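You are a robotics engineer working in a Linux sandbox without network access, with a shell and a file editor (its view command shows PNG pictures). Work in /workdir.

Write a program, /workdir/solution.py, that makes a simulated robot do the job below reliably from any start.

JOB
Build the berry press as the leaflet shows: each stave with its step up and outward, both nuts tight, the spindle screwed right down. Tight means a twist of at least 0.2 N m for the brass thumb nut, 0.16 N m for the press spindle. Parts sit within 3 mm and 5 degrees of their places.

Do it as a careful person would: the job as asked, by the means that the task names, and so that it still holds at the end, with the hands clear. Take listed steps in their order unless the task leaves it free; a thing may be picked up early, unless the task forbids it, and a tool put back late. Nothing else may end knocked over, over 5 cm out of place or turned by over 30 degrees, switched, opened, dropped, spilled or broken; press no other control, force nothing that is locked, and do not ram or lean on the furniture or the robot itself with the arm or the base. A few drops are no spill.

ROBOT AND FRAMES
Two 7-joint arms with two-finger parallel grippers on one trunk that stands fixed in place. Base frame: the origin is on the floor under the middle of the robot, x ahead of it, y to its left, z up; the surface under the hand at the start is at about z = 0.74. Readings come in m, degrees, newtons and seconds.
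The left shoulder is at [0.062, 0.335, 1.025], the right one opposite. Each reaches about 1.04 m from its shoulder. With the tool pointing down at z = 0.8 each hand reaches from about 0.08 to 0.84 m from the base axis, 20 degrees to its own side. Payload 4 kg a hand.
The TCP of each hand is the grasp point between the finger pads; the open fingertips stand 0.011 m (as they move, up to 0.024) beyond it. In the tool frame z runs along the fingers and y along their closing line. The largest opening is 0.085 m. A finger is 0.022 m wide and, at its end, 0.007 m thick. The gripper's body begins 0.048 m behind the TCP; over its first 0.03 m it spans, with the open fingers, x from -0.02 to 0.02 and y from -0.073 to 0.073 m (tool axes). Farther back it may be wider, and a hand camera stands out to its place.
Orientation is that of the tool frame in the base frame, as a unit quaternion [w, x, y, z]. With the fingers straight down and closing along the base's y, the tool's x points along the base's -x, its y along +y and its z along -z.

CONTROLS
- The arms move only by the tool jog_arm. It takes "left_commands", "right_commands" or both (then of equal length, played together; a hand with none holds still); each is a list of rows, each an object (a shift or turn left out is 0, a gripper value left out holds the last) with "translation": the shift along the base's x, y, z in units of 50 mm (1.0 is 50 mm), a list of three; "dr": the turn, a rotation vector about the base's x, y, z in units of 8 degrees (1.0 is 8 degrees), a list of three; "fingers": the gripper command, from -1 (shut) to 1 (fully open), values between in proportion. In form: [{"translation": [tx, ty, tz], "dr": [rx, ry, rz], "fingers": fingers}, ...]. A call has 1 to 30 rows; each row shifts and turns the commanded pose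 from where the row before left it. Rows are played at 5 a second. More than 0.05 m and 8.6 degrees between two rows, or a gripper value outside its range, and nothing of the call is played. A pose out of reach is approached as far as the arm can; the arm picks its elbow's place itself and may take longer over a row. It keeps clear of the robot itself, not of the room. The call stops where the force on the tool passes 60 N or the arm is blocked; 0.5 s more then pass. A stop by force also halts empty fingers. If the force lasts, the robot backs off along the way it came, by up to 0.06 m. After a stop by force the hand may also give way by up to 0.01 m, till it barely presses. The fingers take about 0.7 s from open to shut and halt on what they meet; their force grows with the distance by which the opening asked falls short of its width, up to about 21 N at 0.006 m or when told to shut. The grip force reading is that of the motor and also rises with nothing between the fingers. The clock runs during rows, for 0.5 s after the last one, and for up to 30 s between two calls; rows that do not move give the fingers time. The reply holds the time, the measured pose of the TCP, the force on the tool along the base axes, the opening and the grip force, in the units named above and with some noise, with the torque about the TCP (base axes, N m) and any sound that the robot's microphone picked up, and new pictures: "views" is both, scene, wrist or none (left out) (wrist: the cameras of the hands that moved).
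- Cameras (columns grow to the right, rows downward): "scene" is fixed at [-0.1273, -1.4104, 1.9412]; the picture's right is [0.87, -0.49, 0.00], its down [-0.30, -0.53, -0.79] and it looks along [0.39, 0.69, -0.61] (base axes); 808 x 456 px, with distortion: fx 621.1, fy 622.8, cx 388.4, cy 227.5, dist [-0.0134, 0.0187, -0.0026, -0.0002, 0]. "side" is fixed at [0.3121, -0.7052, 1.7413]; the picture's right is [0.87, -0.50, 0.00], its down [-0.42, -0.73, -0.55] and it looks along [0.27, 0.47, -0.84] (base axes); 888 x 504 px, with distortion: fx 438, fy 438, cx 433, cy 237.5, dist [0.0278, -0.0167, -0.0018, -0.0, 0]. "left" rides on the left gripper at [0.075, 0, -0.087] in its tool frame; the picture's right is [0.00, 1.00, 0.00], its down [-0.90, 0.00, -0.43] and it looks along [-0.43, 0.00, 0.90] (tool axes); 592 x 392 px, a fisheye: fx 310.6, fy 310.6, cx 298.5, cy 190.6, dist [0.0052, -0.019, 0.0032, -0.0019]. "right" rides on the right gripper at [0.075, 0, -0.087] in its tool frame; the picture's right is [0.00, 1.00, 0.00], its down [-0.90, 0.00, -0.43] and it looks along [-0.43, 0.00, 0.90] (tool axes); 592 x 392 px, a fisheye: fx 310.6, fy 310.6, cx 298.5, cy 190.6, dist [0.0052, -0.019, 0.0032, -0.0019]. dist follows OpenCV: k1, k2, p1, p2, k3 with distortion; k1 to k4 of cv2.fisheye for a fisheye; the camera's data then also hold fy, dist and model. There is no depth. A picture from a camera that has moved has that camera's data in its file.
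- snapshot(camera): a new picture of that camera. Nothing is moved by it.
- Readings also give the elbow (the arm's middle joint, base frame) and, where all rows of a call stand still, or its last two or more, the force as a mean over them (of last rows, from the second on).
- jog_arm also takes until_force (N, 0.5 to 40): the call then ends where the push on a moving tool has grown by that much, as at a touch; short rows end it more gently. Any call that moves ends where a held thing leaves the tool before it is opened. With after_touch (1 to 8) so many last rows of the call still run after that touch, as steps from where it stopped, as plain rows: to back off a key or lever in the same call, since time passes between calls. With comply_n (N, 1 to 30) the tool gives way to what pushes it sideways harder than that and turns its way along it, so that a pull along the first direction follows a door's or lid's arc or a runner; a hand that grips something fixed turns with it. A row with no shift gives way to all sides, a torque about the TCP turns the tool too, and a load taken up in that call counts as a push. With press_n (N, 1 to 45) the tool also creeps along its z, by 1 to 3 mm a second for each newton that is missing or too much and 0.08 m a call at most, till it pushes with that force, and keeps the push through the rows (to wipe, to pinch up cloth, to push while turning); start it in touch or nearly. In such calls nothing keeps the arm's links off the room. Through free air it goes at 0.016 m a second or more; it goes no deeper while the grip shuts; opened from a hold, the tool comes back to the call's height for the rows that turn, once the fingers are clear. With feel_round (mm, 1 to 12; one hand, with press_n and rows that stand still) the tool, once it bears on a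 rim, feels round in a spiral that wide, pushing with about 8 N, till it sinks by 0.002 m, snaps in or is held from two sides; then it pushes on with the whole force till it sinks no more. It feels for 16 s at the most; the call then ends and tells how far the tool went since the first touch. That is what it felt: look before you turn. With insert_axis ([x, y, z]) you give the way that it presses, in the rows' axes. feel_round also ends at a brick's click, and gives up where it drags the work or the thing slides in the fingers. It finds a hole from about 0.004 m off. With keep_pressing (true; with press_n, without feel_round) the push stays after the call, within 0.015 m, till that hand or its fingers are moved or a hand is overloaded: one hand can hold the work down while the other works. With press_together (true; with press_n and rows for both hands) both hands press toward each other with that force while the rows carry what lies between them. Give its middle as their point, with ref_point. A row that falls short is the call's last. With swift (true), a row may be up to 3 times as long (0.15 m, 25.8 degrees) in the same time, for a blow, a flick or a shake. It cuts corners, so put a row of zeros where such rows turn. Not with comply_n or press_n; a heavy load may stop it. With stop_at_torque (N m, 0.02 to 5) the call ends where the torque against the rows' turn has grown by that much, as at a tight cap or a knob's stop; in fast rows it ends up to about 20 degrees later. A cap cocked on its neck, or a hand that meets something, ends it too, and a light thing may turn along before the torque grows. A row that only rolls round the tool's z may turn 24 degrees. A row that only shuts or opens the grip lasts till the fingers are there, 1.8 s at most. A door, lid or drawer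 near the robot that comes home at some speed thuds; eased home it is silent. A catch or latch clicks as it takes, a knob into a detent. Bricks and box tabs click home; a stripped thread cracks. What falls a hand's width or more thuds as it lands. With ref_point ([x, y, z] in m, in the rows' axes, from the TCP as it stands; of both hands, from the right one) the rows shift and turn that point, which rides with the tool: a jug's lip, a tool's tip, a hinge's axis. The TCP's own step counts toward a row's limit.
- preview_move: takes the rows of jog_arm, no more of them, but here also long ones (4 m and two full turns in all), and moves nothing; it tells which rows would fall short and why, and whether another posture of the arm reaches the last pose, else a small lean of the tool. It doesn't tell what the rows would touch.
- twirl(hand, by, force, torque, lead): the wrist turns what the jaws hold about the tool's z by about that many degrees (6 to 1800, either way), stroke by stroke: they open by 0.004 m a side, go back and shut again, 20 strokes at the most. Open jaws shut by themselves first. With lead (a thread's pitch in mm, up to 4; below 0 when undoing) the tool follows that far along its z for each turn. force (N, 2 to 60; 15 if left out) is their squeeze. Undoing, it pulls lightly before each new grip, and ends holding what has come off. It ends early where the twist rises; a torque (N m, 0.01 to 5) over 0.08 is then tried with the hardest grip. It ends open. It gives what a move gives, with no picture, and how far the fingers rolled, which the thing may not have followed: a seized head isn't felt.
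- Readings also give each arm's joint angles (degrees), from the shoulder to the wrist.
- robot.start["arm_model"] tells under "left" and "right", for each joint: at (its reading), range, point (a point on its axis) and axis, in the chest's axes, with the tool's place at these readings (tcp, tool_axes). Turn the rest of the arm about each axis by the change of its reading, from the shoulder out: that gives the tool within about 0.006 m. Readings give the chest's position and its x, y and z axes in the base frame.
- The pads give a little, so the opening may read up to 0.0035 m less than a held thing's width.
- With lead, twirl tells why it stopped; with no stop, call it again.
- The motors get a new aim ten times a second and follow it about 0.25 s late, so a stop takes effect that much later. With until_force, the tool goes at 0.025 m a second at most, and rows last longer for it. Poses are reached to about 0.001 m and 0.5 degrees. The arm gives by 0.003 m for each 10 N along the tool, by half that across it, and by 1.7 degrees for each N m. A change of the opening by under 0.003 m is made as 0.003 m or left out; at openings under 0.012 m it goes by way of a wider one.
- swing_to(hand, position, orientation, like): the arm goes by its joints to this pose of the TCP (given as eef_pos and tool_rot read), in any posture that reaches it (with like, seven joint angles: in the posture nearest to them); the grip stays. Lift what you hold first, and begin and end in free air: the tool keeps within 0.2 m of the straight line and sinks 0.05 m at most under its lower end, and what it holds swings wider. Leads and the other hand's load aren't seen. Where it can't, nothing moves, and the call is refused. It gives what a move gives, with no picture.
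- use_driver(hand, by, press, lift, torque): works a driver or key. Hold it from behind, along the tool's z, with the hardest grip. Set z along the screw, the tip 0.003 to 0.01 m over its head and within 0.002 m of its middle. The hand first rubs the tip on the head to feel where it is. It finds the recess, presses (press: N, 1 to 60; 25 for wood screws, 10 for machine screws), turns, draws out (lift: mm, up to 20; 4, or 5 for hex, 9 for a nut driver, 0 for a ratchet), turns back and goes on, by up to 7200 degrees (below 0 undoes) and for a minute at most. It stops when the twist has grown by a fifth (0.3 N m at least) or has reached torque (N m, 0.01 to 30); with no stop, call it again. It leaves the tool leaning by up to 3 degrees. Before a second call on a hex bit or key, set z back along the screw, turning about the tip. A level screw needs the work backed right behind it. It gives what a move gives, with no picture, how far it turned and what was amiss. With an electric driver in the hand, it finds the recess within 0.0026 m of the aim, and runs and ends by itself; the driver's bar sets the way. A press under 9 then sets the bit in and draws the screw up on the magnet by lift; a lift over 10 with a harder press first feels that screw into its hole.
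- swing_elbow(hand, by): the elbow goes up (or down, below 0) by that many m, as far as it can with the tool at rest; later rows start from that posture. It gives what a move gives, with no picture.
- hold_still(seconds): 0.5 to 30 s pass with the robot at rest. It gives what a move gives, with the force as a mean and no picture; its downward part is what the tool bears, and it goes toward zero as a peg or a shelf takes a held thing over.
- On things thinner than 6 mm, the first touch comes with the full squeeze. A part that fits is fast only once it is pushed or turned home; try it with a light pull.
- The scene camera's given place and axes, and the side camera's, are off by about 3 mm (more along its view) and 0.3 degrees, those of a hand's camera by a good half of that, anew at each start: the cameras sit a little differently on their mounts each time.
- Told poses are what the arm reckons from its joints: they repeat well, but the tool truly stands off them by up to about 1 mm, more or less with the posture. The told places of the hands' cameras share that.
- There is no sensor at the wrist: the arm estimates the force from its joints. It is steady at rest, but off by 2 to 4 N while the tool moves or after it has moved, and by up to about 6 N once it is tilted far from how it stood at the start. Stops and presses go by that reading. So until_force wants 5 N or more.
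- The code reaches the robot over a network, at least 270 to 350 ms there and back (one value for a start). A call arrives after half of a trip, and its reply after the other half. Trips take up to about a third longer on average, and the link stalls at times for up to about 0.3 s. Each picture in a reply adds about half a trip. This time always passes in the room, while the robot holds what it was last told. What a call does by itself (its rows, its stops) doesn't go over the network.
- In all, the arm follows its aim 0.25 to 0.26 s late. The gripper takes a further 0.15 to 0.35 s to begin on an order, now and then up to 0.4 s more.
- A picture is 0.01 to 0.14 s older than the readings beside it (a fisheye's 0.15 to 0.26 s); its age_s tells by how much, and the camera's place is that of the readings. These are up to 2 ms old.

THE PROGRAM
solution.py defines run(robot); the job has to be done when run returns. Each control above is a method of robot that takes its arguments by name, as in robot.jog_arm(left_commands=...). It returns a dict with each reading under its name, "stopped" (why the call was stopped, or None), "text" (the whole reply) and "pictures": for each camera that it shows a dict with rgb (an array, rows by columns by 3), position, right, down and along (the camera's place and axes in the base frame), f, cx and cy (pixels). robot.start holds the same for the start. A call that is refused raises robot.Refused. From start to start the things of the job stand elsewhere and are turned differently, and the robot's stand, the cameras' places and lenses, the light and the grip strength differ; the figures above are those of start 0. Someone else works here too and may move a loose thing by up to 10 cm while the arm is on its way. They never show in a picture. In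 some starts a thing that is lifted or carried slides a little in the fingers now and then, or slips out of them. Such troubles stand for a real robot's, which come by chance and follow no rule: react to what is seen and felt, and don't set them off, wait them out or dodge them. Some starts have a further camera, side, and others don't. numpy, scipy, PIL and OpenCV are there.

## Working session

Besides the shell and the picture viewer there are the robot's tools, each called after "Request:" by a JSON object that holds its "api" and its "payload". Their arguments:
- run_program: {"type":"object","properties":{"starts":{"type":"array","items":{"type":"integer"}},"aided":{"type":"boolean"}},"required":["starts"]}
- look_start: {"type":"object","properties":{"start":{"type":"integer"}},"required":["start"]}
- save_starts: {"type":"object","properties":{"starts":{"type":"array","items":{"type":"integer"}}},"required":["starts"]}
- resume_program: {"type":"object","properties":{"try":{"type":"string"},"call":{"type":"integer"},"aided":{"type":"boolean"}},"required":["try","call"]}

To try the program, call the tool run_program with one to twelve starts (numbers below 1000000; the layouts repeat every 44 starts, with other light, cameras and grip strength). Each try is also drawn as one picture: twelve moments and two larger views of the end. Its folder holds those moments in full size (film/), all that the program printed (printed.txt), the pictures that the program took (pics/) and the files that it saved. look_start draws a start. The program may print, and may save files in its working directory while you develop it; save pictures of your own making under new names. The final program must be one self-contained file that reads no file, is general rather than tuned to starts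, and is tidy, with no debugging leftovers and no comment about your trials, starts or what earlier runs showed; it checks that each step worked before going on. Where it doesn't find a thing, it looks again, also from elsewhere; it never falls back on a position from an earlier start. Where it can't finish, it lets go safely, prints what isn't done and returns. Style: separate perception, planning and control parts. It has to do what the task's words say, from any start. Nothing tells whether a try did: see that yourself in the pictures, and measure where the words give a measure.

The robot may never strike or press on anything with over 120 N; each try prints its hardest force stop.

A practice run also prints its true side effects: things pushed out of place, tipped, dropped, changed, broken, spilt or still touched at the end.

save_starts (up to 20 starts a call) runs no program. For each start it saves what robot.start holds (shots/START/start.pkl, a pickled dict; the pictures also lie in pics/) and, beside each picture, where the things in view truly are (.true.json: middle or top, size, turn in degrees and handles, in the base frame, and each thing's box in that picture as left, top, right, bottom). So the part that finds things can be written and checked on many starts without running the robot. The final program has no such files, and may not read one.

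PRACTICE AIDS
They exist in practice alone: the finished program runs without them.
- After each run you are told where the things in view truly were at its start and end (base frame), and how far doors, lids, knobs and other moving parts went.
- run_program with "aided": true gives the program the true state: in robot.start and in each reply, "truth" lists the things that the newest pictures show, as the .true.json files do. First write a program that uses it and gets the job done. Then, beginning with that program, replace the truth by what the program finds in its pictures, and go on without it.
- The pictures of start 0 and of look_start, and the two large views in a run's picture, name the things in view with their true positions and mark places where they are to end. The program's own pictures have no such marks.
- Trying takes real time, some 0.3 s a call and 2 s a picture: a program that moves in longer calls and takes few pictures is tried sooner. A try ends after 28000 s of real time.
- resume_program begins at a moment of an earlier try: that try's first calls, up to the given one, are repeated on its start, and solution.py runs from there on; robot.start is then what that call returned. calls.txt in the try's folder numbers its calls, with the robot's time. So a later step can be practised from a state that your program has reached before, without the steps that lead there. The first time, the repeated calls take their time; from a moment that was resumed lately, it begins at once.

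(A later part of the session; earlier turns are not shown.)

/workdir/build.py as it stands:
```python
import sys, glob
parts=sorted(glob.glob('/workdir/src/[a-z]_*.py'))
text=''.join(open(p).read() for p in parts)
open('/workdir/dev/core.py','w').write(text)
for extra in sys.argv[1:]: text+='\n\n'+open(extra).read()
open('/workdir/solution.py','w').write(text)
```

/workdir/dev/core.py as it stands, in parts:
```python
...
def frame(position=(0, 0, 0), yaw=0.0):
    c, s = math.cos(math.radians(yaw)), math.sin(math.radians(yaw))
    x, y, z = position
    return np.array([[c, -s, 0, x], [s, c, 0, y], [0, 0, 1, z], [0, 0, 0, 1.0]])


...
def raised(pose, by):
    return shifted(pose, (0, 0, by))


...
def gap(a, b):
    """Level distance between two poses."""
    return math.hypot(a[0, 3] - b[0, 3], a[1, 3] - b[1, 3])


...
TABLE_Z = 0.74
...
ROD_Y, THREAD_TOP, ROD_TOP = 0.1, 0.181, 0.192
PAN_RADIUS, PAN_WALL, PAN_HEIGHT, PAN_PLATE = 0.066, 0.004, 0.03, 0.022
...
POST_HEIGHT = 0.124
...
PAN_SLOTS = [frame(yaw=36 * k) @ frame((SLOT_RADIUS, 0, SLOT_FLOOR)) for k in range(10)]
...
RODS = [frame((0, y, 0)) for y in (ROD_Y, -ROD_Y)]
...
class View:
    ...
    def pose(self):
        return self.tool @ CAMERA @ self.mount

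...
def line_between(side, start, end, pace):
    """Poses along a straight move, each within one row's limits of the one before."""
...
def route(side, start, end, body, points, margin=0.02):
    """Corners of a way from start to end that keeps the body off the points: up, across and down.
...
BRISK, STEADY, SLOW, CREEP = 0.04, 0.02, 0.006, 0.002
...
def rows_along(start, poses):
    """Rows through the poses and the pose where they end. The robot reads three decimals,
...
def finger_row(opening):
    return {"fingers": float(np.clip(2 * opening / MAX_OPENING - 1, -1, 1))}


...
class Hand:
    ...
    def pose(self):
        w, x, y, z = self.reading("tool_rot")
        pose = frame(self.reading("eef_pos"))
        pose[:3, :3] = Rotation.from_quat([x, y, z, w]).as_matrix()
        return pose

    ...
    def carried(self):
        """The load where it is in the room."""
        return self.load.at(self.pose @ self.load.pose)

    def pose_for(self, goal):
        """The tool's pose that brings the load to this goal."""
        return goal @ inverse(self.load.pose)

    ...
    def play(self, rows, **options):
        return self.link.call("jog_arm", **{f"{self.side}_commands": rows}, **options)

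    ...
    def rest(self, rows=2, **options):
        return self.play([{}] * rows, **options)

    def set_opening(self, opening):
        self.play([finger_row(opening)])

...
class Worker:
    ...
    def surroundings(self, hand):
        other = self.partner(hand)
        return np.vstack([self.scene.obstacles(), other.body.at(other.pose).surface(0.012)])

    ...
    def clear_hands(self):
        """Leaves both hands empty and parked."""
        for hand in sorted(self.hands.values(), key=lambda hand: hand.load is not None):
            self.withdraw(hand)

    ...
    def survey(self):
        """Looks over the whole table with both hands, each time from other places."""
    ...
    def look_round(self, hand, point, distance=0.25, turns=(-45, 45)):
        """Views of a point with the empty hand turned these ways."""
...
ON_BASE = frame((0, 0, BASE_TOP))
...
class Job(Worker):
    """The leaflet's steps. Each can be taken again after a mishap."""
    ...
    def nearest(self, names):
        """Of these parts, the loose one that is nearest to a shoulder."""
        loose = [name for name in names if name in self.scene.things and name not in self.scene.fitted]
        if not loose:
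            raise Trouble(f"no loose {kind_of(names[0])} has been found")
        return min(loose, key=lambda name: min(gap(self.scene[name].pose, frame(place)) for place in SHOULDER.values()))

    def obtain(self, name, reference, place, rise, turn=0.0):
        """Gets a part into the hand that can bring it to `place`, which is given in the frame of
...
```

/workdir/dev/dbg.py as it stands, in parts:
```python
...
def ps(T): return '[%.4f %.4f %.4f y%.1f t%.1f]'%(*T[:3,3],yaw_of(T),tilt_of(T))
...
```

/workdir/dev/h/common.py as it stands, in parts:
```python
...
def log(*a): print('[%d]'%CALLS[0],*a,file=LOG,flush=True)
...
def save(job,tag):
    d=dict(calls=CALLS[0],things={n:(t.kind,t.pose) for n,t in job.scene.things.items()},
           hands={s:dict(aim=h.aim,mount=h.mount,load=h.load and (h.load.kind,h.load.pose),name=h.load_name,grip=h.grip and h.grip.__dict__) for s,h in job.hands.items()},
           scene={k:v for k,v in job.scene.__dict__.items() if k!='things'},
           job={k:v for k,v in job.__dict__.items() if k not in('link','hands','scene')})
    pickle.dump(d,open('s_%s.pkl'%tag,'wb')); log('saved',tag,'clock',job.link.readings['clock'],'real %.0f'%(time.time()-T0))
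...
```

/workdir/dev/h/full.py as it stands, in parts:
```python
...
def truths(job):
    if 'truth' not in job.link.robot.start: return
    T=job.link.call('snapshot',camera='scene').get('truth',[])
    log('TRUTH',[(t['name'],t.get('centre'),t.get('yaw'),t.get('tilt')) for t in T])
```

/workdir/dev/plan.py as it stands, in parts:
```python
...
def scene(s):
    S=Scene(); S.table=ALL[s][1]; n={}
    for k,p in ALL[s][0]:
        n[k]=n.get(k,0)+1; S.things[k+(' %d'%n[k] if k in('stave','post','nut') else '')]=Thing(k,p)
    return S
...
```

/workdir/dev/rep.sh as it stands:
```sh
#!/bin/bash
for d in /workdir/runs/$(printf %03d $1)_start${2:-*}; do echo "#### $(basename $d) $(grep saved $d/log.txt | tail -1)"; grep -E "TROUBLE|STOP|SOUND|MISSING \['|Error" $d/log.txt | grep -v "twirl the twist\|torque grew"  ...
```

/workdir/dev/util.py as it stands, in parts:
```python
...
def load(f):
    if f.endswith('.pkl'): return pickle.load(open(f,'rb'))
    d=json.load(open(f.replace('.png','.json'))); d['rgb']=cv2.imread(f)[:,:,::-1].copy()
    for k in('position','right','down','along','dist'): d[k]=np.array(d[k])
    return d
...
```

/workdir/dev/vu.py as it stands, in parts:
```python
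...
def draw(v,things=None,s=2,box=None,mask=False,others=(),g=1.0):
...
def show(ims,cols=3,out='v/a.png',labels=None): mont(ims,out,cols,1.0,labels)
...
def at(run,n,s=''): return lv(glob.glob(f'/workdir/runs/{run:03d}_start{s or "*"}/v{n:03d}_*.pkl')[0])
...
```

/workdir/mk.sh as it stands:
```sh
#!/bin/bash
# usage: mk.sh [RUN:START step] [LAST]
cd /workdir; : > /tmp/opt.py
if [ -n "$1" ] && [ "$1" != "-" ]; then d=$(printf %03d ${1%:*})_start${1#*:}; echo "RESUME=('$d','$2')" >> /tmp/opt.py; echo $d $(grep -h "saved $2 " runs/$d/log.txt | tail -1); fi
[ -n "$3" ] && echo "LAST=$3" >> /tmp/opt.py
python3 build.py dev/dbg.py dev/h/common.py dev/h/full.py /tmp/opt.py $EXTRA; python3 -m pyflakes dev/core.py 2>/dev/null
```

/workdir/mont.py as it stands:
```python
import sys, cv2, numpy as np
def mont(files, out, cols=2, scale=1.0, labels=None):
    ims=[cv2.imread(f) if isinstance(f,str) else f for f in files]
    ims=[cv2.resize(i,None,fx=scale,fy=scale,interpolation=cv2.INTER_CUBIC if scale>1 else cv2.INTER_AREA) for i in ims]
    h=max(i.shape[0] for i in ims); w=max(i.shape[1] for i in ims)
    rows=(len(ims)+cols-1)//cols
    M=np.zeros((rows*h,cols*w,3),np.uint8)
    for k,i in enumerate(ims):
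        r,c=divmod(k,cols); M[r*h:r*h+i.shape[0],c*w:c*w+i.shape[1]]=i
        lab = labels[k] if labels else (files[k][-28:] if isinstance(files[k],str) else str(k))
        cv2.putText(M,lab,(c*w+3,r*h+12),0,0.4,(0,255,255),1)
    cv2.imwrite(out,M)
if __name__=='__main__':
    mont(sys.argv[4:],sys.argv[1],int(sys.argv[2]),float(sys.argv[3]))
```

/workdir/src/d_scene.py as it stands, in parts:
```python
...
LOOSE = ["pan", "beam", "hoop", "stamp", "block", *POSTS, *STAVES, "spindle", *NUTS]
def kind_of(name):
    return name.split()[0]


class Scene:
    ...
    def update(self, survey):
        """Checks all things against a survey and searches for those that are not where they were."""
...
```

```bash
cd /workdir; cat dev/dbg.py | head -70; cat dev/h/common.py; grep TRUTH runs/056_start11/log.txt | tail -1 | cut -c1-400; python3 -c "
import json;d=json.load(open('shots/0/pics/000_scene.true.json'));print(str(d)[:700])"
```

```text
import pickle
np.set_printoptions(suppress=True,linewidth=200)
def ps(T): return '[%.4f %.4f %.4f y%.1f t%.1f]'%(*T[:3,3],yaw_of(T),tilt_of(T))
def dps(A,B):
    D=inverse(A)@B; return str(np.round(D[:3,3]*1000,1))+str(np.round(rotation_between(np.eye(4),D),1))
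def st(h,tag=''):
    print(tag,h.side[0],np.round(place_of(h.pose),4),'e',np.round((h.pose-h.aim)[:3,3]*1000,1),'F',h.force,'T',h.reading('ft_torque'),'w',h.opening,h.reading('gripper_force'),'t',h.link.readings['clock'])
_n=[0]
def keep(v,tag,things=()):
    _n[0]+=1
    pickle.dump({'rgb':v.rgb.astype(np.uint8),'focal':v.focal,'centre':v.centre,'dist':v.dist,'tool':v.tool,'opening':v.opening,'mount':v.mount,'things':[(t.kind,t.pose) for t in things]},open('v%03d_%s.pkl'%(_n[0],tag),'wb'))
    return v
def truth(link,name):
    return [t for t in link.readings.get('truth',[]) if name in t['name']]
import time,os
def tb(link,*names):
    r=link.call('snapshot',camera='scene')
    print([(t['centre'],t['yaw'],t['tilt']) for t in r.get('truth',[]) if any(n in t['name'] for n in names)])
def view_pose(point,yaw,h,back=0.03):
    return tool_pose(np.array([point[0],point[1],h])-back*heading(yaw),yaw)
CALLS=[0]; JOB=[None]; LOG=open('log.txt','w'); T0=time.time()
def log(*a): print('[%d]'%CALLS[0],*a,file=LOG,flush=True)
def say(*a): print('[%d]'%CALLS[0],*a); log(*a)
_call=Link.call
def call(self,control,**k):
    CALLS[0]+=1
    r=_call(self,control,**k)
    if r.get('stopped') and 'as much as was asked' not in r['stopped']: log('STOP',control,r['stopped'])
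    if r.get('sound') or 'sound' in r['text'] or 'heard' in r['text']: log('SOUND',[l for l in r['text'].split('\n') if 'sound' in l or 'heard' in l])
    return r
Link.call=call
_look=Hand.look
def look(self):
    v=_look(self); j=JOB[0]; _n[0]=CALLS[0]-1
    keep(v,self.side[0],(j.scene.others()+[h.carried if h is not self else h.load.at(v.tool@h.load.pose) for h in j.hands.values() if h.load]) if j else [])
    return v
Hand.look=look
_fit=fit_pose
def fit_pose(thing,views,*a,**k):
    f=_fit(thing,views,*a,**k); log('fit',thing.kind,dps(thing.pose,f.pose),'%.2f'%f.support,f.count); return f
_touch=Hand.touch
def touch(self,way,*a,**k):
    z=self.pose[2,3]; r=_touch(self,way,*a,**k); log('touch',np.round(np.array(way)*1000,1),r,'went %.1f'%(1000*(self.pose[2,3]-z)),ps(self.carried.pose) if self.load else ps(self.pose),self.force); return r
Hand.touch=touch
def save(job,tag):
    d=dict(calls=CALLS[0],things={n:(t.kind,t.pose) for n,t in job.scene.things.items()},
           hands={s:dict(aim=h.aim,mount=h.mount,load=h.load and (h.load.kind,h.load.pose),name=h.load_name,grip=h.grip and h.grip.__dict__) for s,h in job.hands.items()},
           scene={k:v for k,v in job.scene.__dict__.items() if k!='things'},
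           job={k:v for k,v in job.__dict__.items() if k not in('link','hands','scene')})
    pickle.dump(d,open('s_%s.pkl'%tag,'wb')); log('saved',tag,'clock',job.link.readings['clock'],'real %.0f'%(time.time()-T0))
def restore(job,run,tag):
    import glob
    d=pickle.load(open('/workdir/runs/%s/s_%s.pkl'%(run,tag),'rb')); CALLS[0]=d['calls']; JOB[0]=job
    job.scene.things={n:Thing(k,p) for n,(k,p) in d['things'].items()}; job.scene.__dict__.update(d['scene']); job.__dict__.update(d['job'])
    for s,e in d['hands'].items():
        h=job.hands[s]; h.aim,h.mount,h.load_name=e['aim'],e['mount'],e['name']; h.load=e['load'] and Thing(*e['load'])
        if e['grip']: h.grip=Grip.__new__(Grip); h.grip.__dict__.update(e['grip'])
def held_fit(job,hand,free=(0.002,0.002,0.002,3,3,3),z=0.012):
    v=hand.look()
    t=hand.load.at(v.tool@hand.load.pose)
    f=fit_outline(t,[v],free,job.scene.others(),CONTRAST.get(t.kind),(8,4,3,2),v.tool@frame((0,0,z)))
    return v,f
def txt(r): say(r['text'][:r['text'].find('clock')] if 'clock' in r['text'] else r['text'], r.get('stopped'))
def brief(r): return {k:v for k,v in r.items() if k not in('text','pictures','truth') and not k.startswith(('left','right','chest'))}
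def nutz(hand,base,y,guess):
    v=hand.look()
    n=Thing('nut',base.pose@frame((0,y,ROD_TOP+guess)),[Tube(0.0128,(0.001,0.0135),'brass')])
    f=fit_outline(n,[v],(0.0003,0.0003,0.006,0,0,0),(),None,(8,5,3,2)); z=f.pose[2,3]-TABLE_Z-ROD_TOP; say('nut z %.1f %.2f'%(z*1000,f.support)); return z
def spfit(job,hands,guess,free=(0.001,0.001,0.005,2,2,8)):
    vs=[h.look() for h in hands]
    f=fit_outline(Thing('spindle',guess),vs,free,job.scene.others('spindle'),None,(10,6,4,3,2)); say('spindle',ps(f.pose),'%.2f'%f.support); return f.pose
[525] TRUTH [('press base', [0.518, -0.037, 0.836], 67.0, 0), ('juice pan', [0.535, -0.044, 0.783], 67.0, 0), ('basket stave', [0.525, 0.007, 0.819], 175.0, 0), ('basket stave', [0.648, -0.221, 0.746], -96.0, 90), ('basket stave', [0.499, 0.001, 0.819], -149.0, 0), ('basket stave', [0.492, -0.071, 0.819], -41.0, 0), ('basket stave', [0.543, -0.075, 0.819], 31.0, 0), ('basket stave', [0.481, -0.019
{'time_s': 0.0, 'things': [{'name': 'press base', 'centre': [0.694, -0.103, 0.836], 'size': [0.25, 0.16, 0.192], 'yaw': -90.0, 'tilt': 0, 'foot_top_z': [0.74, 0.932], 'box': [373, 194, 457, 258]}, {'name': 'juice pan', 'centre': [0.614, 0.151, 0.755], 'size': [0.132, 0.164, 0.03], 'yaw': -87.0, 'tilt': 0, 'foot_top_z': [0.74, 0.77], 'box': [332, 176, 375, 205]}, {'name': 'basket stave', 'centre': [0.602, -0.279, 0.792], 'size': [0.02, 0.012, 0.095], 'yaw': -90.0, 'tilt': 0, 'foot_top_z': [0.745, 0.84], 'box': [415, 242, 422, 268]}, {'name': 'basket stave', 'centre': [0.602, -0.321, 0.792], 'size': [0.02, 0.012, 0.095], 'yaw': -90.0, 'tilt': 0, 'foot_top_z': [0.745, 0.84], 'box': [422, 250, 4
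```

```bash
cd /workdir; cat > dev/h/dropfn.py <<'E'
import random
def drop_on_way(job,hand,target,share):
    poses,start=[],hand.aim
    for t in route(hand.side,hand.aim,target,hand.body,job.surroundings(hand)):
        poses+=line_between(hand.side,start,t,BRISK); start=t
    total=gap(hand.aim,target); k=next(i for i,p in enumerate(poses) if gap(hand.aim,p)>=share*total-1e-6); k=min(k,29)
    rows,end=rows_along(hand.aim,poses[:k+1]); w=min(0.085,hand.opening+0.014)
    for r in rows[max(0,k-1):]: r.update(finger_row(w))
    r=hand.play(rows); hand.aim=hand.pose
    log('DROP',hand.load_name,'share %.2f'%share,ps(hand.carried.pose),r['stopped'])
    hand.rest(3); hand.set_opening(0)
E
cat > dev/h/dropdata.py <<'E'
_js2=Job.steps
def _data(job):
    rnd=random.Random(int(1e4*job.scene['rack'].pose[0,3])); s=rnd.random()
    plan=[('stave','pan',PAN_SLOTS[k],0.107,sh) for k,sh in zip((6,7,8,9,0,1),(0.9,0.8,0.7,0.55,0.3,0.1))] if MODE=='staves' else \
         [('hoop','pan',frame((0,0,0.093)),0.03,0),('post','base',ON_BASE@RODS[0],0.18,0),('stamp','pan',frame((0,0,PAN_PLATE)),0.093,0),('beam','base',ON_BASE@frame((0,0,POST_HEIGHT),90),0.056,0),
          ('post','base',ON_BASE@RODS[1],0.18,0),('nut','base',RODS[0]@frame((0,0,THREAD_TOP)),0.036,0),('nut','base',RODS[1]@frame((0,0,THREAD_TOP)),0.036,0),('spindle','base',frame((0,0,0.174)),0.03,0)]
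    for kind,ref,place,rise,share in plan:
        share=share+rnd.uniform(-0.05,0.05) if share else rnd.uniform(0.3,0.9)
        try:
            name=job.nearest([n for n in LOOSE if kind_of(n)==kind])
            hand,place=job.obtain(name,ref,place,rise)
            drop_on_way(job,hand,raised(hand.pose_for(job.scene[ref].pose@place),rise),share)
            p=np.array([*hand.carried.pose[:2,3],TABLE_Z+0.02]); hand.load=None
            job.look_round(hand,p,0.3,(-60,0,60)); log('LOOKED'); truths(job)
        except Trouble as t:
            for h in job.hands.values():
                if h.empty: h.load=None
            job.clear_hands()
    job.survey(); truths(job); save(job,'data')
def _js3(self): return _js2(self)+[('data',lambda:_data(self))]
Job.steps=_js3
E
echo "MODE='staves'" > /tmp/mode.py; EXTRA="dev/h/dropfn.py /tmp/mode.py dev/h/dropdata.py" ./mk.sh - - 6
```

```text
(no output)
```

Request:
{"api": "run_program", "payload": {"starts": [4,10,12,15,20], "aided": true}}

```text
start 4: the program ran to its end; ended at 872 s after 423 calls; force stops 0; side effects: none; picture: runs/057_start4/film.png
truly, at the start (base frame, m): press base middle [0.571, -0.156, 0.836], turned -6.0 degrees; juice pan middle [0.595, 0.104, 0.755], turned -142.0 degrees; basket stave middle [0.566, -0.338, 0.792], turned -83.0 degrees; basket stave middle [0.572, -0.379, 0.792], turned -83.0 degrees; basket stave middle [0.577, -0.421, 0.792], turned -83.0 degrees; basket stave middle [0.582, -0.463, 0.792], turned -83.0 degrees; basket stave middle [0.588, -0.504, 0.792], turned -83.0 degrees; basket stave middle [0.618, -0.331, 0.792], turned -83.0 degrees; basket stave middle [0.623, -0.373, 0.792], turned -83.0 degrees; basket stave middle [0.629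, -0.414, 0.792], turned -83.0 degrees; basket stave middle [0.634, -0.456, 0.792], turned -83.0 degrees; basket stave middle [0.639, -0.497, 0.792], turned -83.0 degrees; green hoop middle [0.534, 0.313, 0.748], turned 41.0 degrees; press stamp middle [0.367, 0.056, 0.788], turned 119.0 degrees; press post middle [0.356, 0.212, 0.802], turned 100.0 degrees; press post middle [0.397, 0.272, 0.802], turned -153.0 degrees
truly, at the end (base frame, m): press base middle [0.44, -0.08, 0.836], turned 24.0 degrees; juice pan middle [0.447, -0.094, 0.783], turned 24.0 degrees; basket stave middle [0.473, -0.05, 0.819], turned 132.0 degrees; basket stave middle [0.45, -0.037, 0.819], turned 168.0 degrees; basket stave middle [0.422, -0.04, 0.819], turned -156.0 degrees; basket stave middle [0.425, -0.105, 0.837], turned -116.0 degrees; basket stave middle [0.433, -0.162, 0.815], turned -83.0 degrees; basket stave middle [0.455, -0.246, 0.746], turned 19.0 degrees; basket stave middle [0.557, -0.189, 0.746], turned -45.0 degrees; basket stave middle [0.587, -0.331, 0.811], turned -51.0 degrees; basket stave middle [0.619, -0.43, 0.811], turned -73.0 degrees; basket stave middle [0.639, -0.497, 0.792], turned -82.0 degrees; green hoop middle [0.534, 0.313, 0.748], turned 41.0 degrees; press stamp middle [0.367, 0.056, 0.788], turned 119.0 degrees; press post middle [0.356, 0.212, 0.802], turned 100.0 degrees; press post middle [0.397, 0.272, 0.802], turned -153.0 degrees
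The press is built.

start 10: the program ran to its end; ended at 808 s after 396 calls; force stops 0; side effects: none; picture: runs/057_start10/film.png
truly, at the start (base frame, m): press base middle [0.685, -0.007, 0.836], turned -80.0 degrees; juice pan middle [0.655, 0.214, 0.755], turned -92.0 degrees; basket stave middle [0.602, -0.219, 0.792], turned -81.0 degrees; basket stave middle [0.609, -0.261, 0.792], turned -81.0 degrees; basket stave middle [0.616, -0.302, 0.792], turned -81.0 degrees; basket stave middle [0.622, -0.344, 0.792], turned -81.0 degrees; basket stave middle [0.629, -0.385, 0.792], turned -81.0 degrees; basket stave middle [0.654, -0.211, 0.792], turned -81.0 degrees; basket stave middle [0.66, -0.253, 0.792], turned -81.0 degrees; basket stave middle [0.667, -0.294, 0.792], turned -81.0 degrees; basket stave middle [0.674, -0.336, 0.792], turned -81.0 degrees; basket stave middle [0.68, -0.377, 0.792], turned -81.0 degrees; green hoop middle [0.866, 0.296, 0.748], turned -33.0 degrees; press stamp middle [0.495, 0.245, 0.788], turned -13.0 degrees; press post middle [0.534, 0.327, 0.802], turned -77.0 degrees; press post middle [0.741, 0.335, 0.802], turned 109.0 degrees
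truly, at the end (base frame, m): press base middle [0.5, 0.019, 0.836], turned -80.0 degrees; juice pan middle [0.484, 0.017, 0.783], turned -80.0 degrees; basket stave middle [0.54, 0.002, 0.82], turned 64.0 degrees; basket stave middle [0.52, -0.02, 0.819], turned 28.0 degrees; basket stave middle [0.543, 0.027, 0.819], turned 100.0 degrees; basket stave middle [0.69, -0.039, 0.746], turned 51.0 degrees; basket stave middle [0.483, 0.042, 0.798], turned -135.0 degrees; basket stave middle [0.541, -0.048, 0.809], turned 87.0 degrees; basket stave middle [0.579, -0.023, 0.774], turned -29.0 degrees; basket stave middle [0.582, -0.163, 0.787], turned -81.0 degrees; basket stave middle [0.672, -0.335, 0.792], turned -81.0 degrees; basket stave middle [0.68, -0.377, 0.792], turned -81.0 degrees; green hoop middle [0.866, 0.296, 0.748], turned -33.0 degrees; press stamp middle [0.495, 0.245, 0.788], turned -13.0 degrees; press post middle [0.534, 0.327, 0.802], turned -77.0 degrees; press post middle [0.741, 0.335, 0.802], turned 109.0 degrees
The press is built.

start 12: the program ran to its end; ended at 837 s after 393 calls; force stops 0; side effects: none; picture: runs/057_start12/film.png
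truly, at the start (base frame, m): press base middle [0.646, 0.033, 0.836], turned -99.0 degrees; juice pan middle [0.699, 0.262, 0.755], turned -90.0 degrees; basket stave middle [0.636, -0.2, 0.792], turned -74.0 degrees; basket stave middle [0.647, -0.24, 0.792], turned -74.0 degrees; basket stave middle [0.659, -0.281, 0.792], turned -74.0 degrees; basket stave middle [0.67, -0.321, 0.792], turned -74.0 degrees; basket stave middle [0.681, -0.362, 0.792], turned -74.0 degrees; basket stave middle [0.686, -0.186, 0.792], turned -74.0 degrees; basket stave middle [0.697, -0.226, 0.792], turned -74.0 degrees; basket stave middle [0.709, -0.267, 0.792], turned -74.0 degrees; basket stave middle [0.72, -0.307, 0.792], turned -74.0 degrees; basket stave middle [0.731, -0.348, 0.792], turned -74.0 degrees; green hoop middle [0.833, 0.475, 0.748], turned 170.0 degrees; press stamp middle [0.54, 0.249, 0.788], turned -12.0 degrees; press post middle [0.439, 0.382, 0.802], turned -23.0 degrees; press post middle [0.56, 0.406, 0.802], turned 162.0 degrees
truly, at the end (base frame, m): press base middle [0.491, 0.02, 0.836], turned -84.0 degrees; juice pan middle [0.475, 0.018, 0.783], turned -85.0 degrees; basket stave middle [0.508, -0.021, 0.819], turned 23.0 degrees; basket stave middle [0.529, -0.002, 0.819], turned 59.0 degrees; basket stave middle [0.535, 0.024, 0.819], turned 95.0 degrees; basket stave middle [0.631, 0.055, 0.746], turned -27.0 degrees; basket stave middle [0.554, -0.089, 0.774], turned -169.0 degrees; basket stave middle [0.613, -0.022, 0.746], turned -141.0 degrees; basket stave middle [0.502, -0.125, 0.75], turned -16.0 degrees; basket stave middle [0.527, -0.247, 0.746], turned 91.0 degrees; basket stave middle [0.794, -0.277, 0.746], turned -111.0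 degrees; basket stave middle [0.73, -0.347, 0.792], turned -74.0 degrees; green hoop middle [0.833, 0.475, 0.748], turned 170.0 degrees; press stamp middle [0.54, 0.249, 0.788], turned -12.0 degrees; press post middle [0.439, 0.382, 0.802], turned -23.0 degrees; press post middle [0.56, 0.406, 0.802], turned 162.0 degrees
The press is built.

start 15: the program ran to its end; ended at 846 s after 395 calls; force stops 0; side effects: none; picture: runs/057_start15/film.png
truly, at the start (base frame, m): press base middle [0.631, 0.006, 0.836], turned -168.0 degrees; juice pan middle [0.691, 0.245, 0.755], turned -74.0 degrees; basket stave middle [0.674, -0.189, 0.792], turned -86.0 degrees; basket stave middle [0.677, -0.231, 0.792], turned -86.0 degrees; basket stave middle [0.68, -0.273, 0.792], turned -86.0 degrees; basket stave middle [0.683, -0.314, 0.792], turned -86.0 degrees; basket stave middle [0.687, -0.356, 0.792], turned -86.0 degrees; basket stave middle [0.726, -0.185, 0.792], turned -86.0 degrees; basket stave middle [0.729, -0.227, 0.792], turned -86.0 degrees; basket stave middle [0.732, -0.269, 0.792], turned -86.0 degrees; basket stave middle [0.735, -0.311, 0.792], turned -86.0 degrees; basket stave middle [0.738, -0.353, 0.792], turned -86.0 degrees; green hoop middle [0.773, 0.423, 0.748], turned 26.0 degrees; press stamp middle [0.53, 0.286, 0.788], turned -91.0 degrees; press post middle [0.462, 0.272, 0.802], turned 95.0 degrees; press post middle [0.514, 0.412, 0.802], turned -139.0 degrees
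truly, at the end (base frame, m): press base middle [0.49, -0.021, 0.836], turned -98.0 degrees; juice pan middle [0.474, -0.019, 0.783], turned -97.0 degrees; basket stave middle [0.631, 0.061, 0.75], turned 28.0 degrees; basket stave middle [0.534, -0.026, 0.819], turned 83.0 degrees; basket stave middle [0.499, -0.064, 0.819], turned 11.0 degrees; basket stave middle [0.522, -0.051, 0.819], turned 47.0 degrees; basket stave middle [0.592, 0.015, 0.746], turned 178.0 degrees; basket stave middle [0.726, -0.185, 0.792], turned -86.0 degrees; basket stave middle [0.643, -0.18, 0.787], turned -89.0 degrees; basket stave middle [0.615, -0.129, 0.746], turned 84.0 degrees; basket stave middle [0.51, -0.176, 0.761], turned -11.0 degrees; basket stave middle [0.68, -0.27, 0.774], turned -15.0 degrees; green hoop middle [0.773, 0.423, 0.748], turned 26.0 degrees; press stamp middle [0.53, 0.286, 0.788], turned -91.0 degrees; press post middle [0.462, 0.272, 0.802], turned 95.0 degrees; press post middle [0.514, 0.412, 0.802], turned -139.0 degrees
The press is built.

start 20: the program ran to its end; ended at 773 s after 356 calls; force stops 0; side effects: none; picture: runs/057_start20/film.png
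truly, at the start (base frame, m): press base middle [0.657, -0.047, 0.836], turned -91.0 degrees; juice pan middle [0.696, 0.168, 0.755], turned -86.0 degrees; basket stave middle [0.641, -0.22, 0.792], turned -93.0 degrees; basket stave middle [0.638, -0.262, 0.792], turned -93.0 degrees; basket stave middle [0.636, -0.304, 0.792], turned -93.0 degrees; basket stave middle [0.634, -0.346, 0.792], turned -93.0 degrees; basket stave middle [0.632, -0.388, 0.792], turned -93.0 degrees; basket stave middle [0.692, -0.223, 0.792], turned -93.0 degrees; basket stave middle [0.69, -0.265, 0.792], turned -93.0 degrees; basket stave middle [0.688, -0.307, 0.792], turned -93.0 degrees; basket stave middle [0.686, -0.349, 0.792], turned -93.0 degrees; basket stave middle [0.684, -0.391, 0.792], turned -93.0 degrees; green hoop middle [0.567, 0.388, 0.748], turned -133.0 degrees; press stamp middle [0.549, 0.188, 0.788], turned -109.0 degrees; press post middle [0.804, 0.047, 0.802], turned 97.0 degrees; press post middle [0.451, 0.271, 0.802], turned 124.0 degrees
truly, at the end (base frame, m): press base middle [0.48, -0.021, 0.836], turned -91.0 degrees; juice pan middle [0.464, -0.02, 0.783], turned -91.0 degrees; basket stave middle [0.448, 0.0, 0.801], turned 62.0 degrees; basket stave middle [0.672, 0.017, 0.746], turned -133.0 degrees; basket stave middle [0.524, -0.021, 0.819], turned 89.0 degrees; basket stave middle [0.493, -0.063, 0.819], turned 17.0 degrees; basket stave middle [0.515, -0.047, 0.819], turned 53.0 degrees; basket stave middle [0.697, -0.223, 0.793], turned -93.0 degrees; basket stave middle [0.651, -0.136, 0.746], turned -117.0 degrees; basket stave middle [0.621, -0.183, 0.746], turned -80.0 degrees; basket stave middle [0.492, -0.127, 0.778], turned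 164.0 degrees; basket stave middle [0.563, -0.193, 0.787], turned -107.0 degrees; green hoop middle [0.567, 0.388, 0.748], turned -133.0 degrees; press stamp middle [0.549, 0.188, 0.788], turned -109.0 degrees; press post middle [0.804, 0.047, 0.802], turned 97.0 degrees; press post middle [0.451, 0.271, 0.802], turned 124.0 degrees
The press is built.
```

```bash
cd /workdir; echo "MODE='others'" > /tmp/mode.py; EXTRA="dev/h/dropfn.py /tmp/mode.py dev/h/dropdata.py" ./mk.sh - - 3; N=8 dev/rep.sh 57 | grep -v SOUND; cd dev; cat > t1.py <<'E'
from vu import *
import re
ims=[]
for s in (4,10,12,15,20):
    L=open(f'runs/057_start{s}/log.txt').read()
    ns=[int(n) for n in re.findall(r'\[(\d+)\] LOOKED',L)]
    v=at(57,ns[-3]-2,s); ims.append(draw(v,[],0.85,box=(20,0,572,340)))
    v=at(57,ns[-1]-2,s); ims.append(draw(v,[],0.85,box=(20,0,572,340)))
show(ims,4)
E
python3 t1.py
```

```text
#### 057_start10 [393] saved data clock 772.8 real 455
[392] survey  MISSING ['stave 6', 'stave 7', 'stave 8', 'stave 9']
#### 057_start12 [390] saved data clock 801.1 real 458
[389] survey  MISSING ['stave 9']
#### 057_start15 [392] saved data clock 810.9 real 465
[391] survey  MISSING ['stave 9', 'stave 10']
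#### 057_start20 [353] saved data clock 737.7 real 404
[352] survey  MISSING ['stave 9', 'stave 10']
#### 057_start4 [420] saved data clock 836.3 real 469
[419] survey  MISSING ['stave 6', 'stave 7', 'stave 8', 'stave 9']
```

View /workdir/v/a.png

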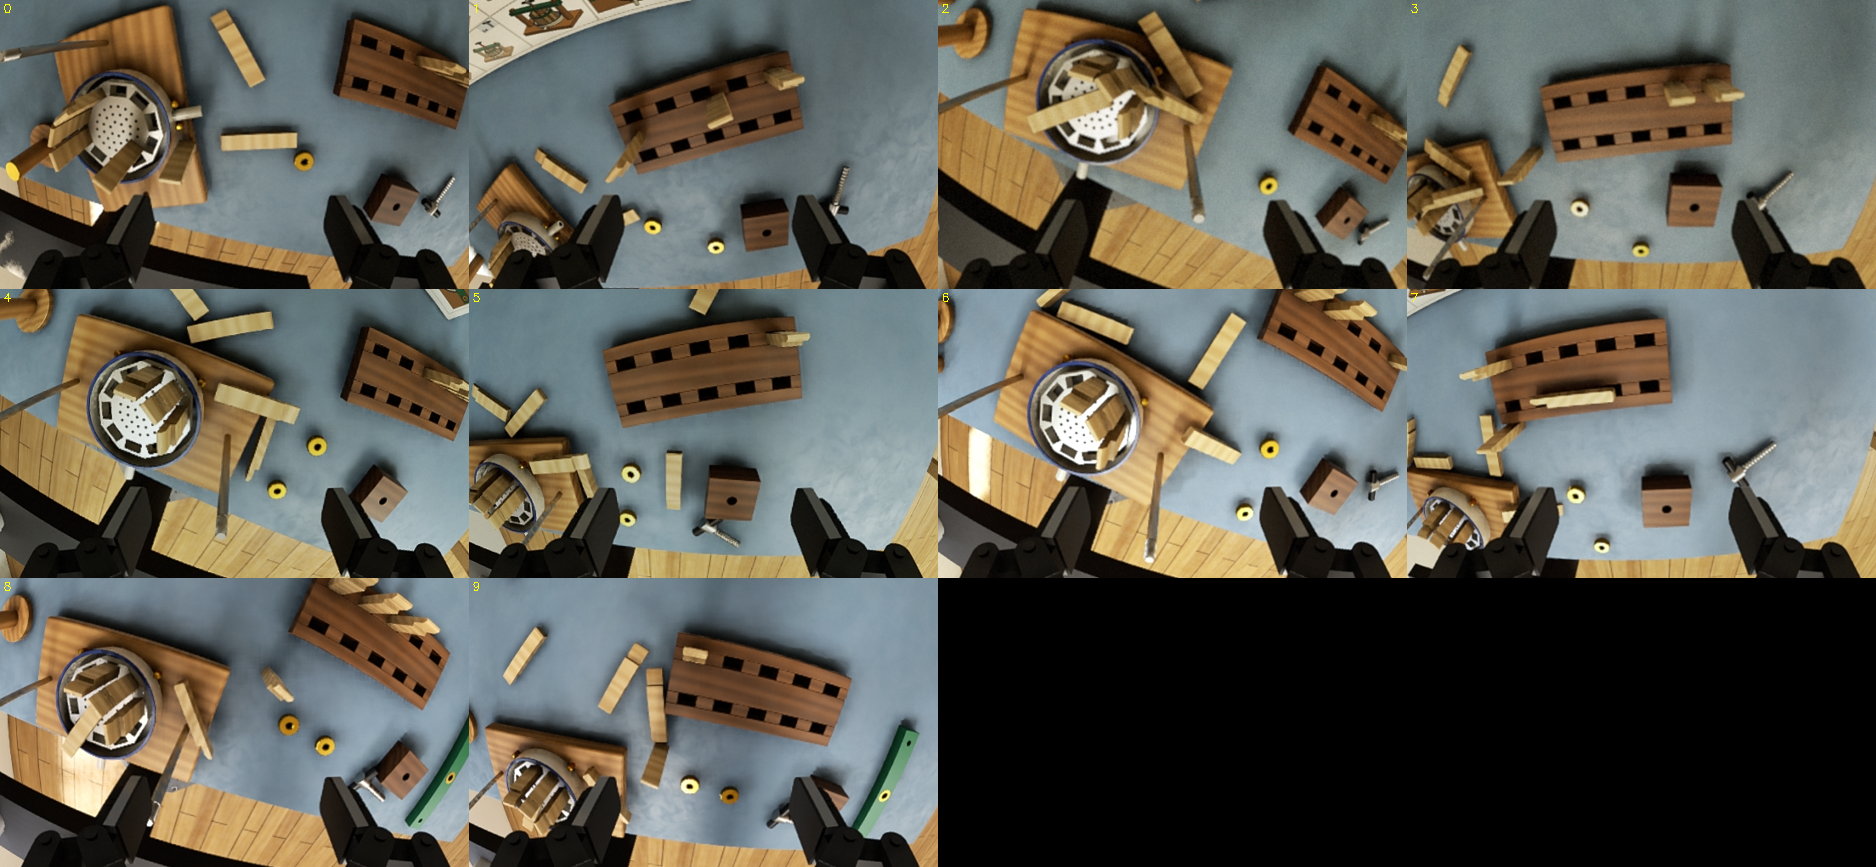

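Request:
{"api": "run_program", "payload": {"starts": [4,10,12,20], "aided": true}}

```text
start 4: the program ran to its end; ended at 1041 s after 463 calls; force stops 0; side effects: bp stamp was dropped, not set down; bp beam was dropped, not set down; bp spindle was dropped, not set down; bp post1 was dropped, not set down; bp post2 was dropped, not set down; picture: runs/058_start4/film.png
truly, at the start (base frame, m): press base middle [0.571, -0.156, 0.836], turned -6.0 degrees; juice pan middle [0.595, 0.104, 0.755], turned -142.0 degrees; basket stave middle [0.566, -0.338, 0.792], turned -83.0 degrees; basket stave middle [0.572, -0.379, 0.792], turned -83.0 degrees; basket stave middle [0.577, -0.421, 0.792], turned -83.0 degrees; basket stave middle [0.582, -0.463, 0.792], turned -83.0 degrees; basket stave middle [0.588, -0.504, 0.792], turned -83.0 degrees; basket stave middle [0.618, -0.331, 0.792], turned -83.0 degrees; basket stave middle [0.623, -0.373, 0.792], turned -83.0 degrees; basket stave middle [0.629, -0.414, 0.792], turned -83.0 degrees; basket stave middle [0.634, -0.456, 0.792], turned -83.0 degrees; basket stave middle [0.639, -0.497, 0.792], turned -83.0 degrees; green hoop middle [0.534, 0.313, 0.748], turned 41.0 degrees; press stamp middle [0.367, 0.056, 0.788], turned 119.0 degrees; press post middle [0.356, 0.212, 0.802], turned 100.0 degrees; press post middle [0.397, 0.272, 0.802], turned -153.0 degrees
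truly, at the end (base frame, m): press base middle [0.441, -0.08, 0.836], turned 24.0 degrees; juice pan middle [0.448, -0.095, 0.783], turned 24.0 degrees; basket stave middle [0.566, -0.338, 0.792], turned -83.0 degrees; basket stave middle [0.572, -0.379, 0.792], turned -83.0 degrees; basket stave middle [0.577, -0.421, 0.792], turned -83.0 degrees; basket stave middle [0.582, -0.463, 0.792], turned -83.0 degrees; basket stave middle [0.588, -0.504, 0.792], turned -83.0 degrees; basket stave middle [0.618, -0.331, 0.792], turned -83.0 degrees; basket stave middle [0.623, -0.373, 0.792], turned -83.0 degrees; basket stave middle [0.629, -0.414, 0.792], turned -83.0 degrees; basket stave middle [0.634, -0.456, 0.792], turned -83.0 degrees; basket stave middle [0.639, -0.497, 0.792], turned -83.0 degrees; green hoop middle [0.534, 0.313, 0.748], turned 41.0 degrees; press stamp middle [0.314, 0.158, 0.766], turned -3.0 degrees; press post middle [0.492, 0.092, 0.754], turned 55.0 degrees; press post middle [0.307, 0.049, 0.754], turned -52.0 degrees
Trouble: the pan is not seen where it was.
Trouble: there is no free way for the hand.
The press is built.

start 10: the program ran to its end; ended at 863 s after 411 calls; force stops 0; side effects: bp spindle on the floor; bp post2 was dropped, not set down; bp stamp was dropped, not set down; bp spindle was dropped, not set down; bp hoop was dropped, not set down; bp post1 was dropped, not set down; picture: runs/058_start10/film.png
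truly, at the start (base frame, m): press base middle [0.685, -0.007, 0.836], turned -80.0 degrees; juice pan middle [0.655, 0.214, 0.755], turned -92.0 degrees; basket stave middle [0.602, -0.219, 0.792], turned -81.0 degrees; basket stave middle [0.609, -0.261, 0.792], turned -81.0 degrees; basket stave middle [0.616, -0.302, 0.792], turned -81.0 degrees; basket stave middle [0.622, -0.344, 0.792], turned -81.0 degrees; basket stave middle [0.629, -0.385, 0.792], turned -81.0 degrees; basket stave middle [0.654, -0.211, 0.792], turned -81.0 degrees; basket stave middle [0.66, -0.253, 0.792], turned -81.0 degrees; basket stave middle [0.667, -0.294, 0.792], turned -81.0 degrees; basket stave middle [0.674, -0.336, 0.792], turned -81.0 degrees; basket stave middle [0.68, -0.377, 0.792], turned -81.0 degrees; green hoop middle [0.866, 0.296, 0.748], turned -33.0 degrees; press stamp middle [0.495, 0.245, 0.788], turned -13.0 degrees; press post middle [0.534, 0.327, 0.802], turned -77.0 degrees; press post middle [0.741, 0.335, 0.802], turned 109.0 degrees
truly, at the end (base frame, m): press base middle [0.509, 0.004, 0.836], turned -81.0 degrees; juice pan middle [0.494, 0.002, 0.783], turned -81.0 degrees; basket stave middle [0.602, -0.219, 0.792], turned -81.0 degrees; basket stave middle [0.609, -0.261, 0.792], turned -81.0 degrees; basket stave middle [0.616, -0.302, 0.792], turned -81.0 degrees; basket stave middle [0.622, -0.344, 0.792], turned -81.0 degrees; basket stave middle [0.629, -0.385, 0.792], turned -81.0 degrees; basket stave middle [0.654, -0.211, 0.792], turned -81.0 degrees; basket stave middle [0.66, -0.253, 0.792], turned -81.0 degrees; basket stave middle [0.667, -0.294, 0.792], turned -81.0 degrees; basket stave middle [0.674, -0.336, 0.792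], turned -81.0 degrees; basket stave middle [0.68, -0.377, 0.792], turned -81.0 degrees; green hoop middle [0.476, 0.136, 0.772], turned -6.0 degrees; press stamp middle [0.508, 0.027, 0.838], turned -53.0 degrees; press post middle [0.663, 0.236, 0.754], turned -89.0 degrees; press post middle [0.501, 0.217, 0.754], turned 34.0 degrees
The press is built.

start 12: the program ran to its end; ended at 935 s after 443 calls; force stops 0; side effects: bp post1 on the floor; bp post1 was dropped, not set down; bp post2 was dropped, not set down; bp hoop was dropped, not set down; bp stamp was dropped, not set down; bp spindle was dropped, not set down; picture: runs/058_start12/film.png
truly, at the start (base frame, m): press base middle [0.646, 0.033, 0.836], turned -99.0 degrees; juice pan middle [0.699, 0.262, 0.755], turned -90.0 degrees; basket stave middle [0.636, -0.2, 0.792], turned -74.0 degrees; basket stave middle [0.647, -0.24, 0.792], turned -74.0 degrees; basket stave middle [0.659, -0.281, 0.792], turned -74.0 degrees; basket stave middle [0.67, -0.321, 0.792], turned -74.0 degrees; basket stave middle [0.681, -0.362, 0.792], turned -74.0 degrees; basket stave middle [0.686, -0.186, 0.792], turned -74.0 degrees; basket stave middle [0.697, -0.226, 0.792], turned -74.0 degrees; basket stave middle [0.709, -0.267, 0.792], turned -74.0 degrees; basket stave middle [0.72, -0.307, 0.792], turned -74.0 degrees; basket stave middle [0.731, -0.348, 0.792], turned -74.0 degrees; green hoop middle [0.833, 0.475, 0.748], turned 170.0 degrees; press stamp middle [0.54, 0.249, 0.788], turned -12.0 degrees; press post middle [0.439, 0.382, 0.802], turned -23.0 degrees; press post middle [0.56, 0.406, 0.802], turned 162.0 degrees
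truly, at the end (base frame, m): press base middle [0.49, 0.02, 0.836], turned -84.0 degrees; juice pan middle [0.475, 0.018, 0.783], turned -84.0 degrees; basket stave middle [0.636, -0.2, 0.792], turned -74.0 degrees; basket stave middle [0.647, -0.24, 0.792], turned -74.0 degrees; basket stave middle [0.659, -0.281, 0.792], turned -74.0 degrees; basket stave middle [0.67, -0.321, 0.792], turned -74.0 degrees; basket stave middle [0.681, -0.362, 0.792], turned -74.0 degrees; basket stave middle [0.686, -0.186, 0.792], turned -74.0 degrees; basket stave middle [0.697, -0.226, 0.792], turned -74.0 degrees; basket stave middle [0.709, -0.267, 0.792], turned -74.0 degrees; basket stave middle [0.72, -0.307, 0.792], turned -74.0 degrees; basket stave middle [0.731, -0.348, 0.792], turned -74.0 degrees; green hoop middle [0.172, 0.107, 0.054], turned -64.0 degrees; press stamp middle [0.499, 0.293, 0.766], turned 17.0 degrees; press post middle [0.164, 0.363, 0.014], turned 23.0 degrees; press post middle [0.534, 0.307, 0.802], turned 141.0 degrees
The press is built.

start 20: the program ran to its end; ended at 1022 s after 439 calls; force stops 0; side effects: bp beam was dropped, not set down; bp stamp was dropped, not set down; bp hoop was dropped, not set down; bp post2 was dropped, not set down; bp post1 was dropped, not set down; picture: runs/058_start20/film.png
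truly, at the start (base frame, m): press base middle [0.657, -0.047, 0.836], turned -91.0 degrees; juice pan middle [0.696, 0.168, 0.755], turned -86.0 degrees; basket stave middle [0.641, -0.22, 0.792], turned -93.0 degrees; basket stave middle [0.638, -0.262, 0.792], turned -93.0 degrees; basket stave middle [0.636, -0.304, 0.792], turned -93.0 degrees; basket stave middle [0.634, -0.346, 0.792], turned -93.0 degrees; basket stave middle [0.632, -0.388, 0.792], turned -93.0 degrees; basket stave middle [0.692, -0.223, 0.792], turned -93.0 degrees; basket stave middle [0.69, -0.265, 0.792], turned -93.0 degrees; basket stave middle [0.688, -0.307, 0.792], turned -93.0 degrees; basket stave middle [0.686, -0.349, 0.792], turned -93.0 degrees; basket stave middle [0.684, -0.391, 0.792], turned -93.0 degrees; green hoop middle [0.567, 0.388, 0.748], turned -133.0 degrees; press stamp middle [0.549, 0.188, 0.788], turned -109.0 degrees; press post middle [0.804, 0.047, 0.802], turned 97.0 degrees; press post middle [0.451, 0.271, 0.802], turned 124.0 degrees
truly, at the end (base frame, m): press base middle [0.49, -0.02, 0.836], turned -99.0 degrees; juice pan middle [0.475, -0.018, 0.783], turned -99.0 degrees; basket stave middle [0.641, -0.22, 0.792], turned -93.0 degrees; basket stave middle [0.639, -0.262, 0.792], turned -93.0 degrees; basket stave middle [0.636, -0.304, 0.792], turned -93.0 degrees; basket stave middle [0.634, -0.346, 0.792], turned -93.0 degrees; basket stave middle [0.632, -0.388, 0.792], turned -93.0 degrees; basket stave middle [0.693, -0.223, 0.792], turned -93.0 degrees; basket stave middle [0.69, -0.265, 0.792], turned -93.0 degrees; basket stave middle [0.688, -0.307, 0.792], turned -93.0 degrees; basket stave middle [0.686, -0.349, 0.792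], turned -93.0 degrees; basket stave middle [0.684, -0.391, 0.792], turned -93.0 degrees; green hoop middle [0.465, 0.212, 0.748], turned -113.0 degrees; press stamp middle [0.646, 0.277, 0.766], turned 1.0 degrees; press post middle [0.535, 0.079, 0.83], turned 71.0 degrees; press post middle [0.523, -0.018, 0.809], turned 131.0 degrees
Trouble: the right hand stopped in row 4 (right hand): the held thing left the tool; the commanded pose is now the measured one.
Trouble: the hands with the base stopped in row 19 (left hand): the held thing left the tool; the commanded pose is now the measured one.
The press is built.
```

```bash
cd /workdir/dev; cat > t1.py <<'E'
from vu import *
import re
ims=[];lab=[]
for s in (4,10,12,20):
    L=open(f'runs/058_start{s}/log.txt').read()
    ds=re.findall(r'DROP (\w+).*?share ([\d.]+) \[(\S+) (\S+) (\S+)',L); ns=[int(n) for n in re.findall(r'\[(\d+)\] LOOKED',L)]
    print(s,[(d[0],d[1],d[4]) for d in ds],ns)
    for d,n in zip(ds,ns):
        if d[0] in('beam','nut','spindle'): ims.append(draw(at(58,n-2,s),[],0.85,box=(20,0,572,300))); lab.append(f'{s} {d[0]}')
show(ims,4,labels=lab)
E
python3 t1.py
```

```text
4 [('post', '0.33', '0.9593'), ('stamp', '0.32', '0.8806'), ('beam', '0.78', '0.9597'), ('post', '0.43', '0.9594'), ('nut', '0.60', '0.9333'), ('nut', '0.76', '0.9480'), ('spindle', '0.75', '0.9302')] [269, 293, 322, 348, 377, 403, 431]
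10 [('hoop', '0.85', '0.9590'), ('post', '0.39', '0.9599'), ('stamp', '0.77', '0.9588'), ('beam', '0.40', '0.9598'), ('post', '0.66', '0.9592'), ('nut', '0.33', '0.9124'), ('nut', '0.76', '0.9598'), ('spindle', '0.47', '0.9764')] [193, 218, 244, 272, 300, 329, 354, 380]
12 [('hoop', '0.65', '0.9599'), ('post', '0.37', '0.9593'), ('stamp', '0.30', '0.9598'), ('beam', '0.38', '0.9596'), ('post', '0.35', '0.9600'), ('nut', '0.77', '0.9567'), ('nut', '0.66', '0.9582'), ('spindle', '0.82', '0.9366')] [226, 254, 279, 307, 335, 362, 389, 413]
20 [('hoop', '0.56', '0.9611'), ('post', '0.82', '0.9589'), ('stamp', '0.48', '0.9590'), ('beam', '0.44', '0.9602'), ('post', '0.81', '0.9588')] [265, 294, 320, 349, 379]
```

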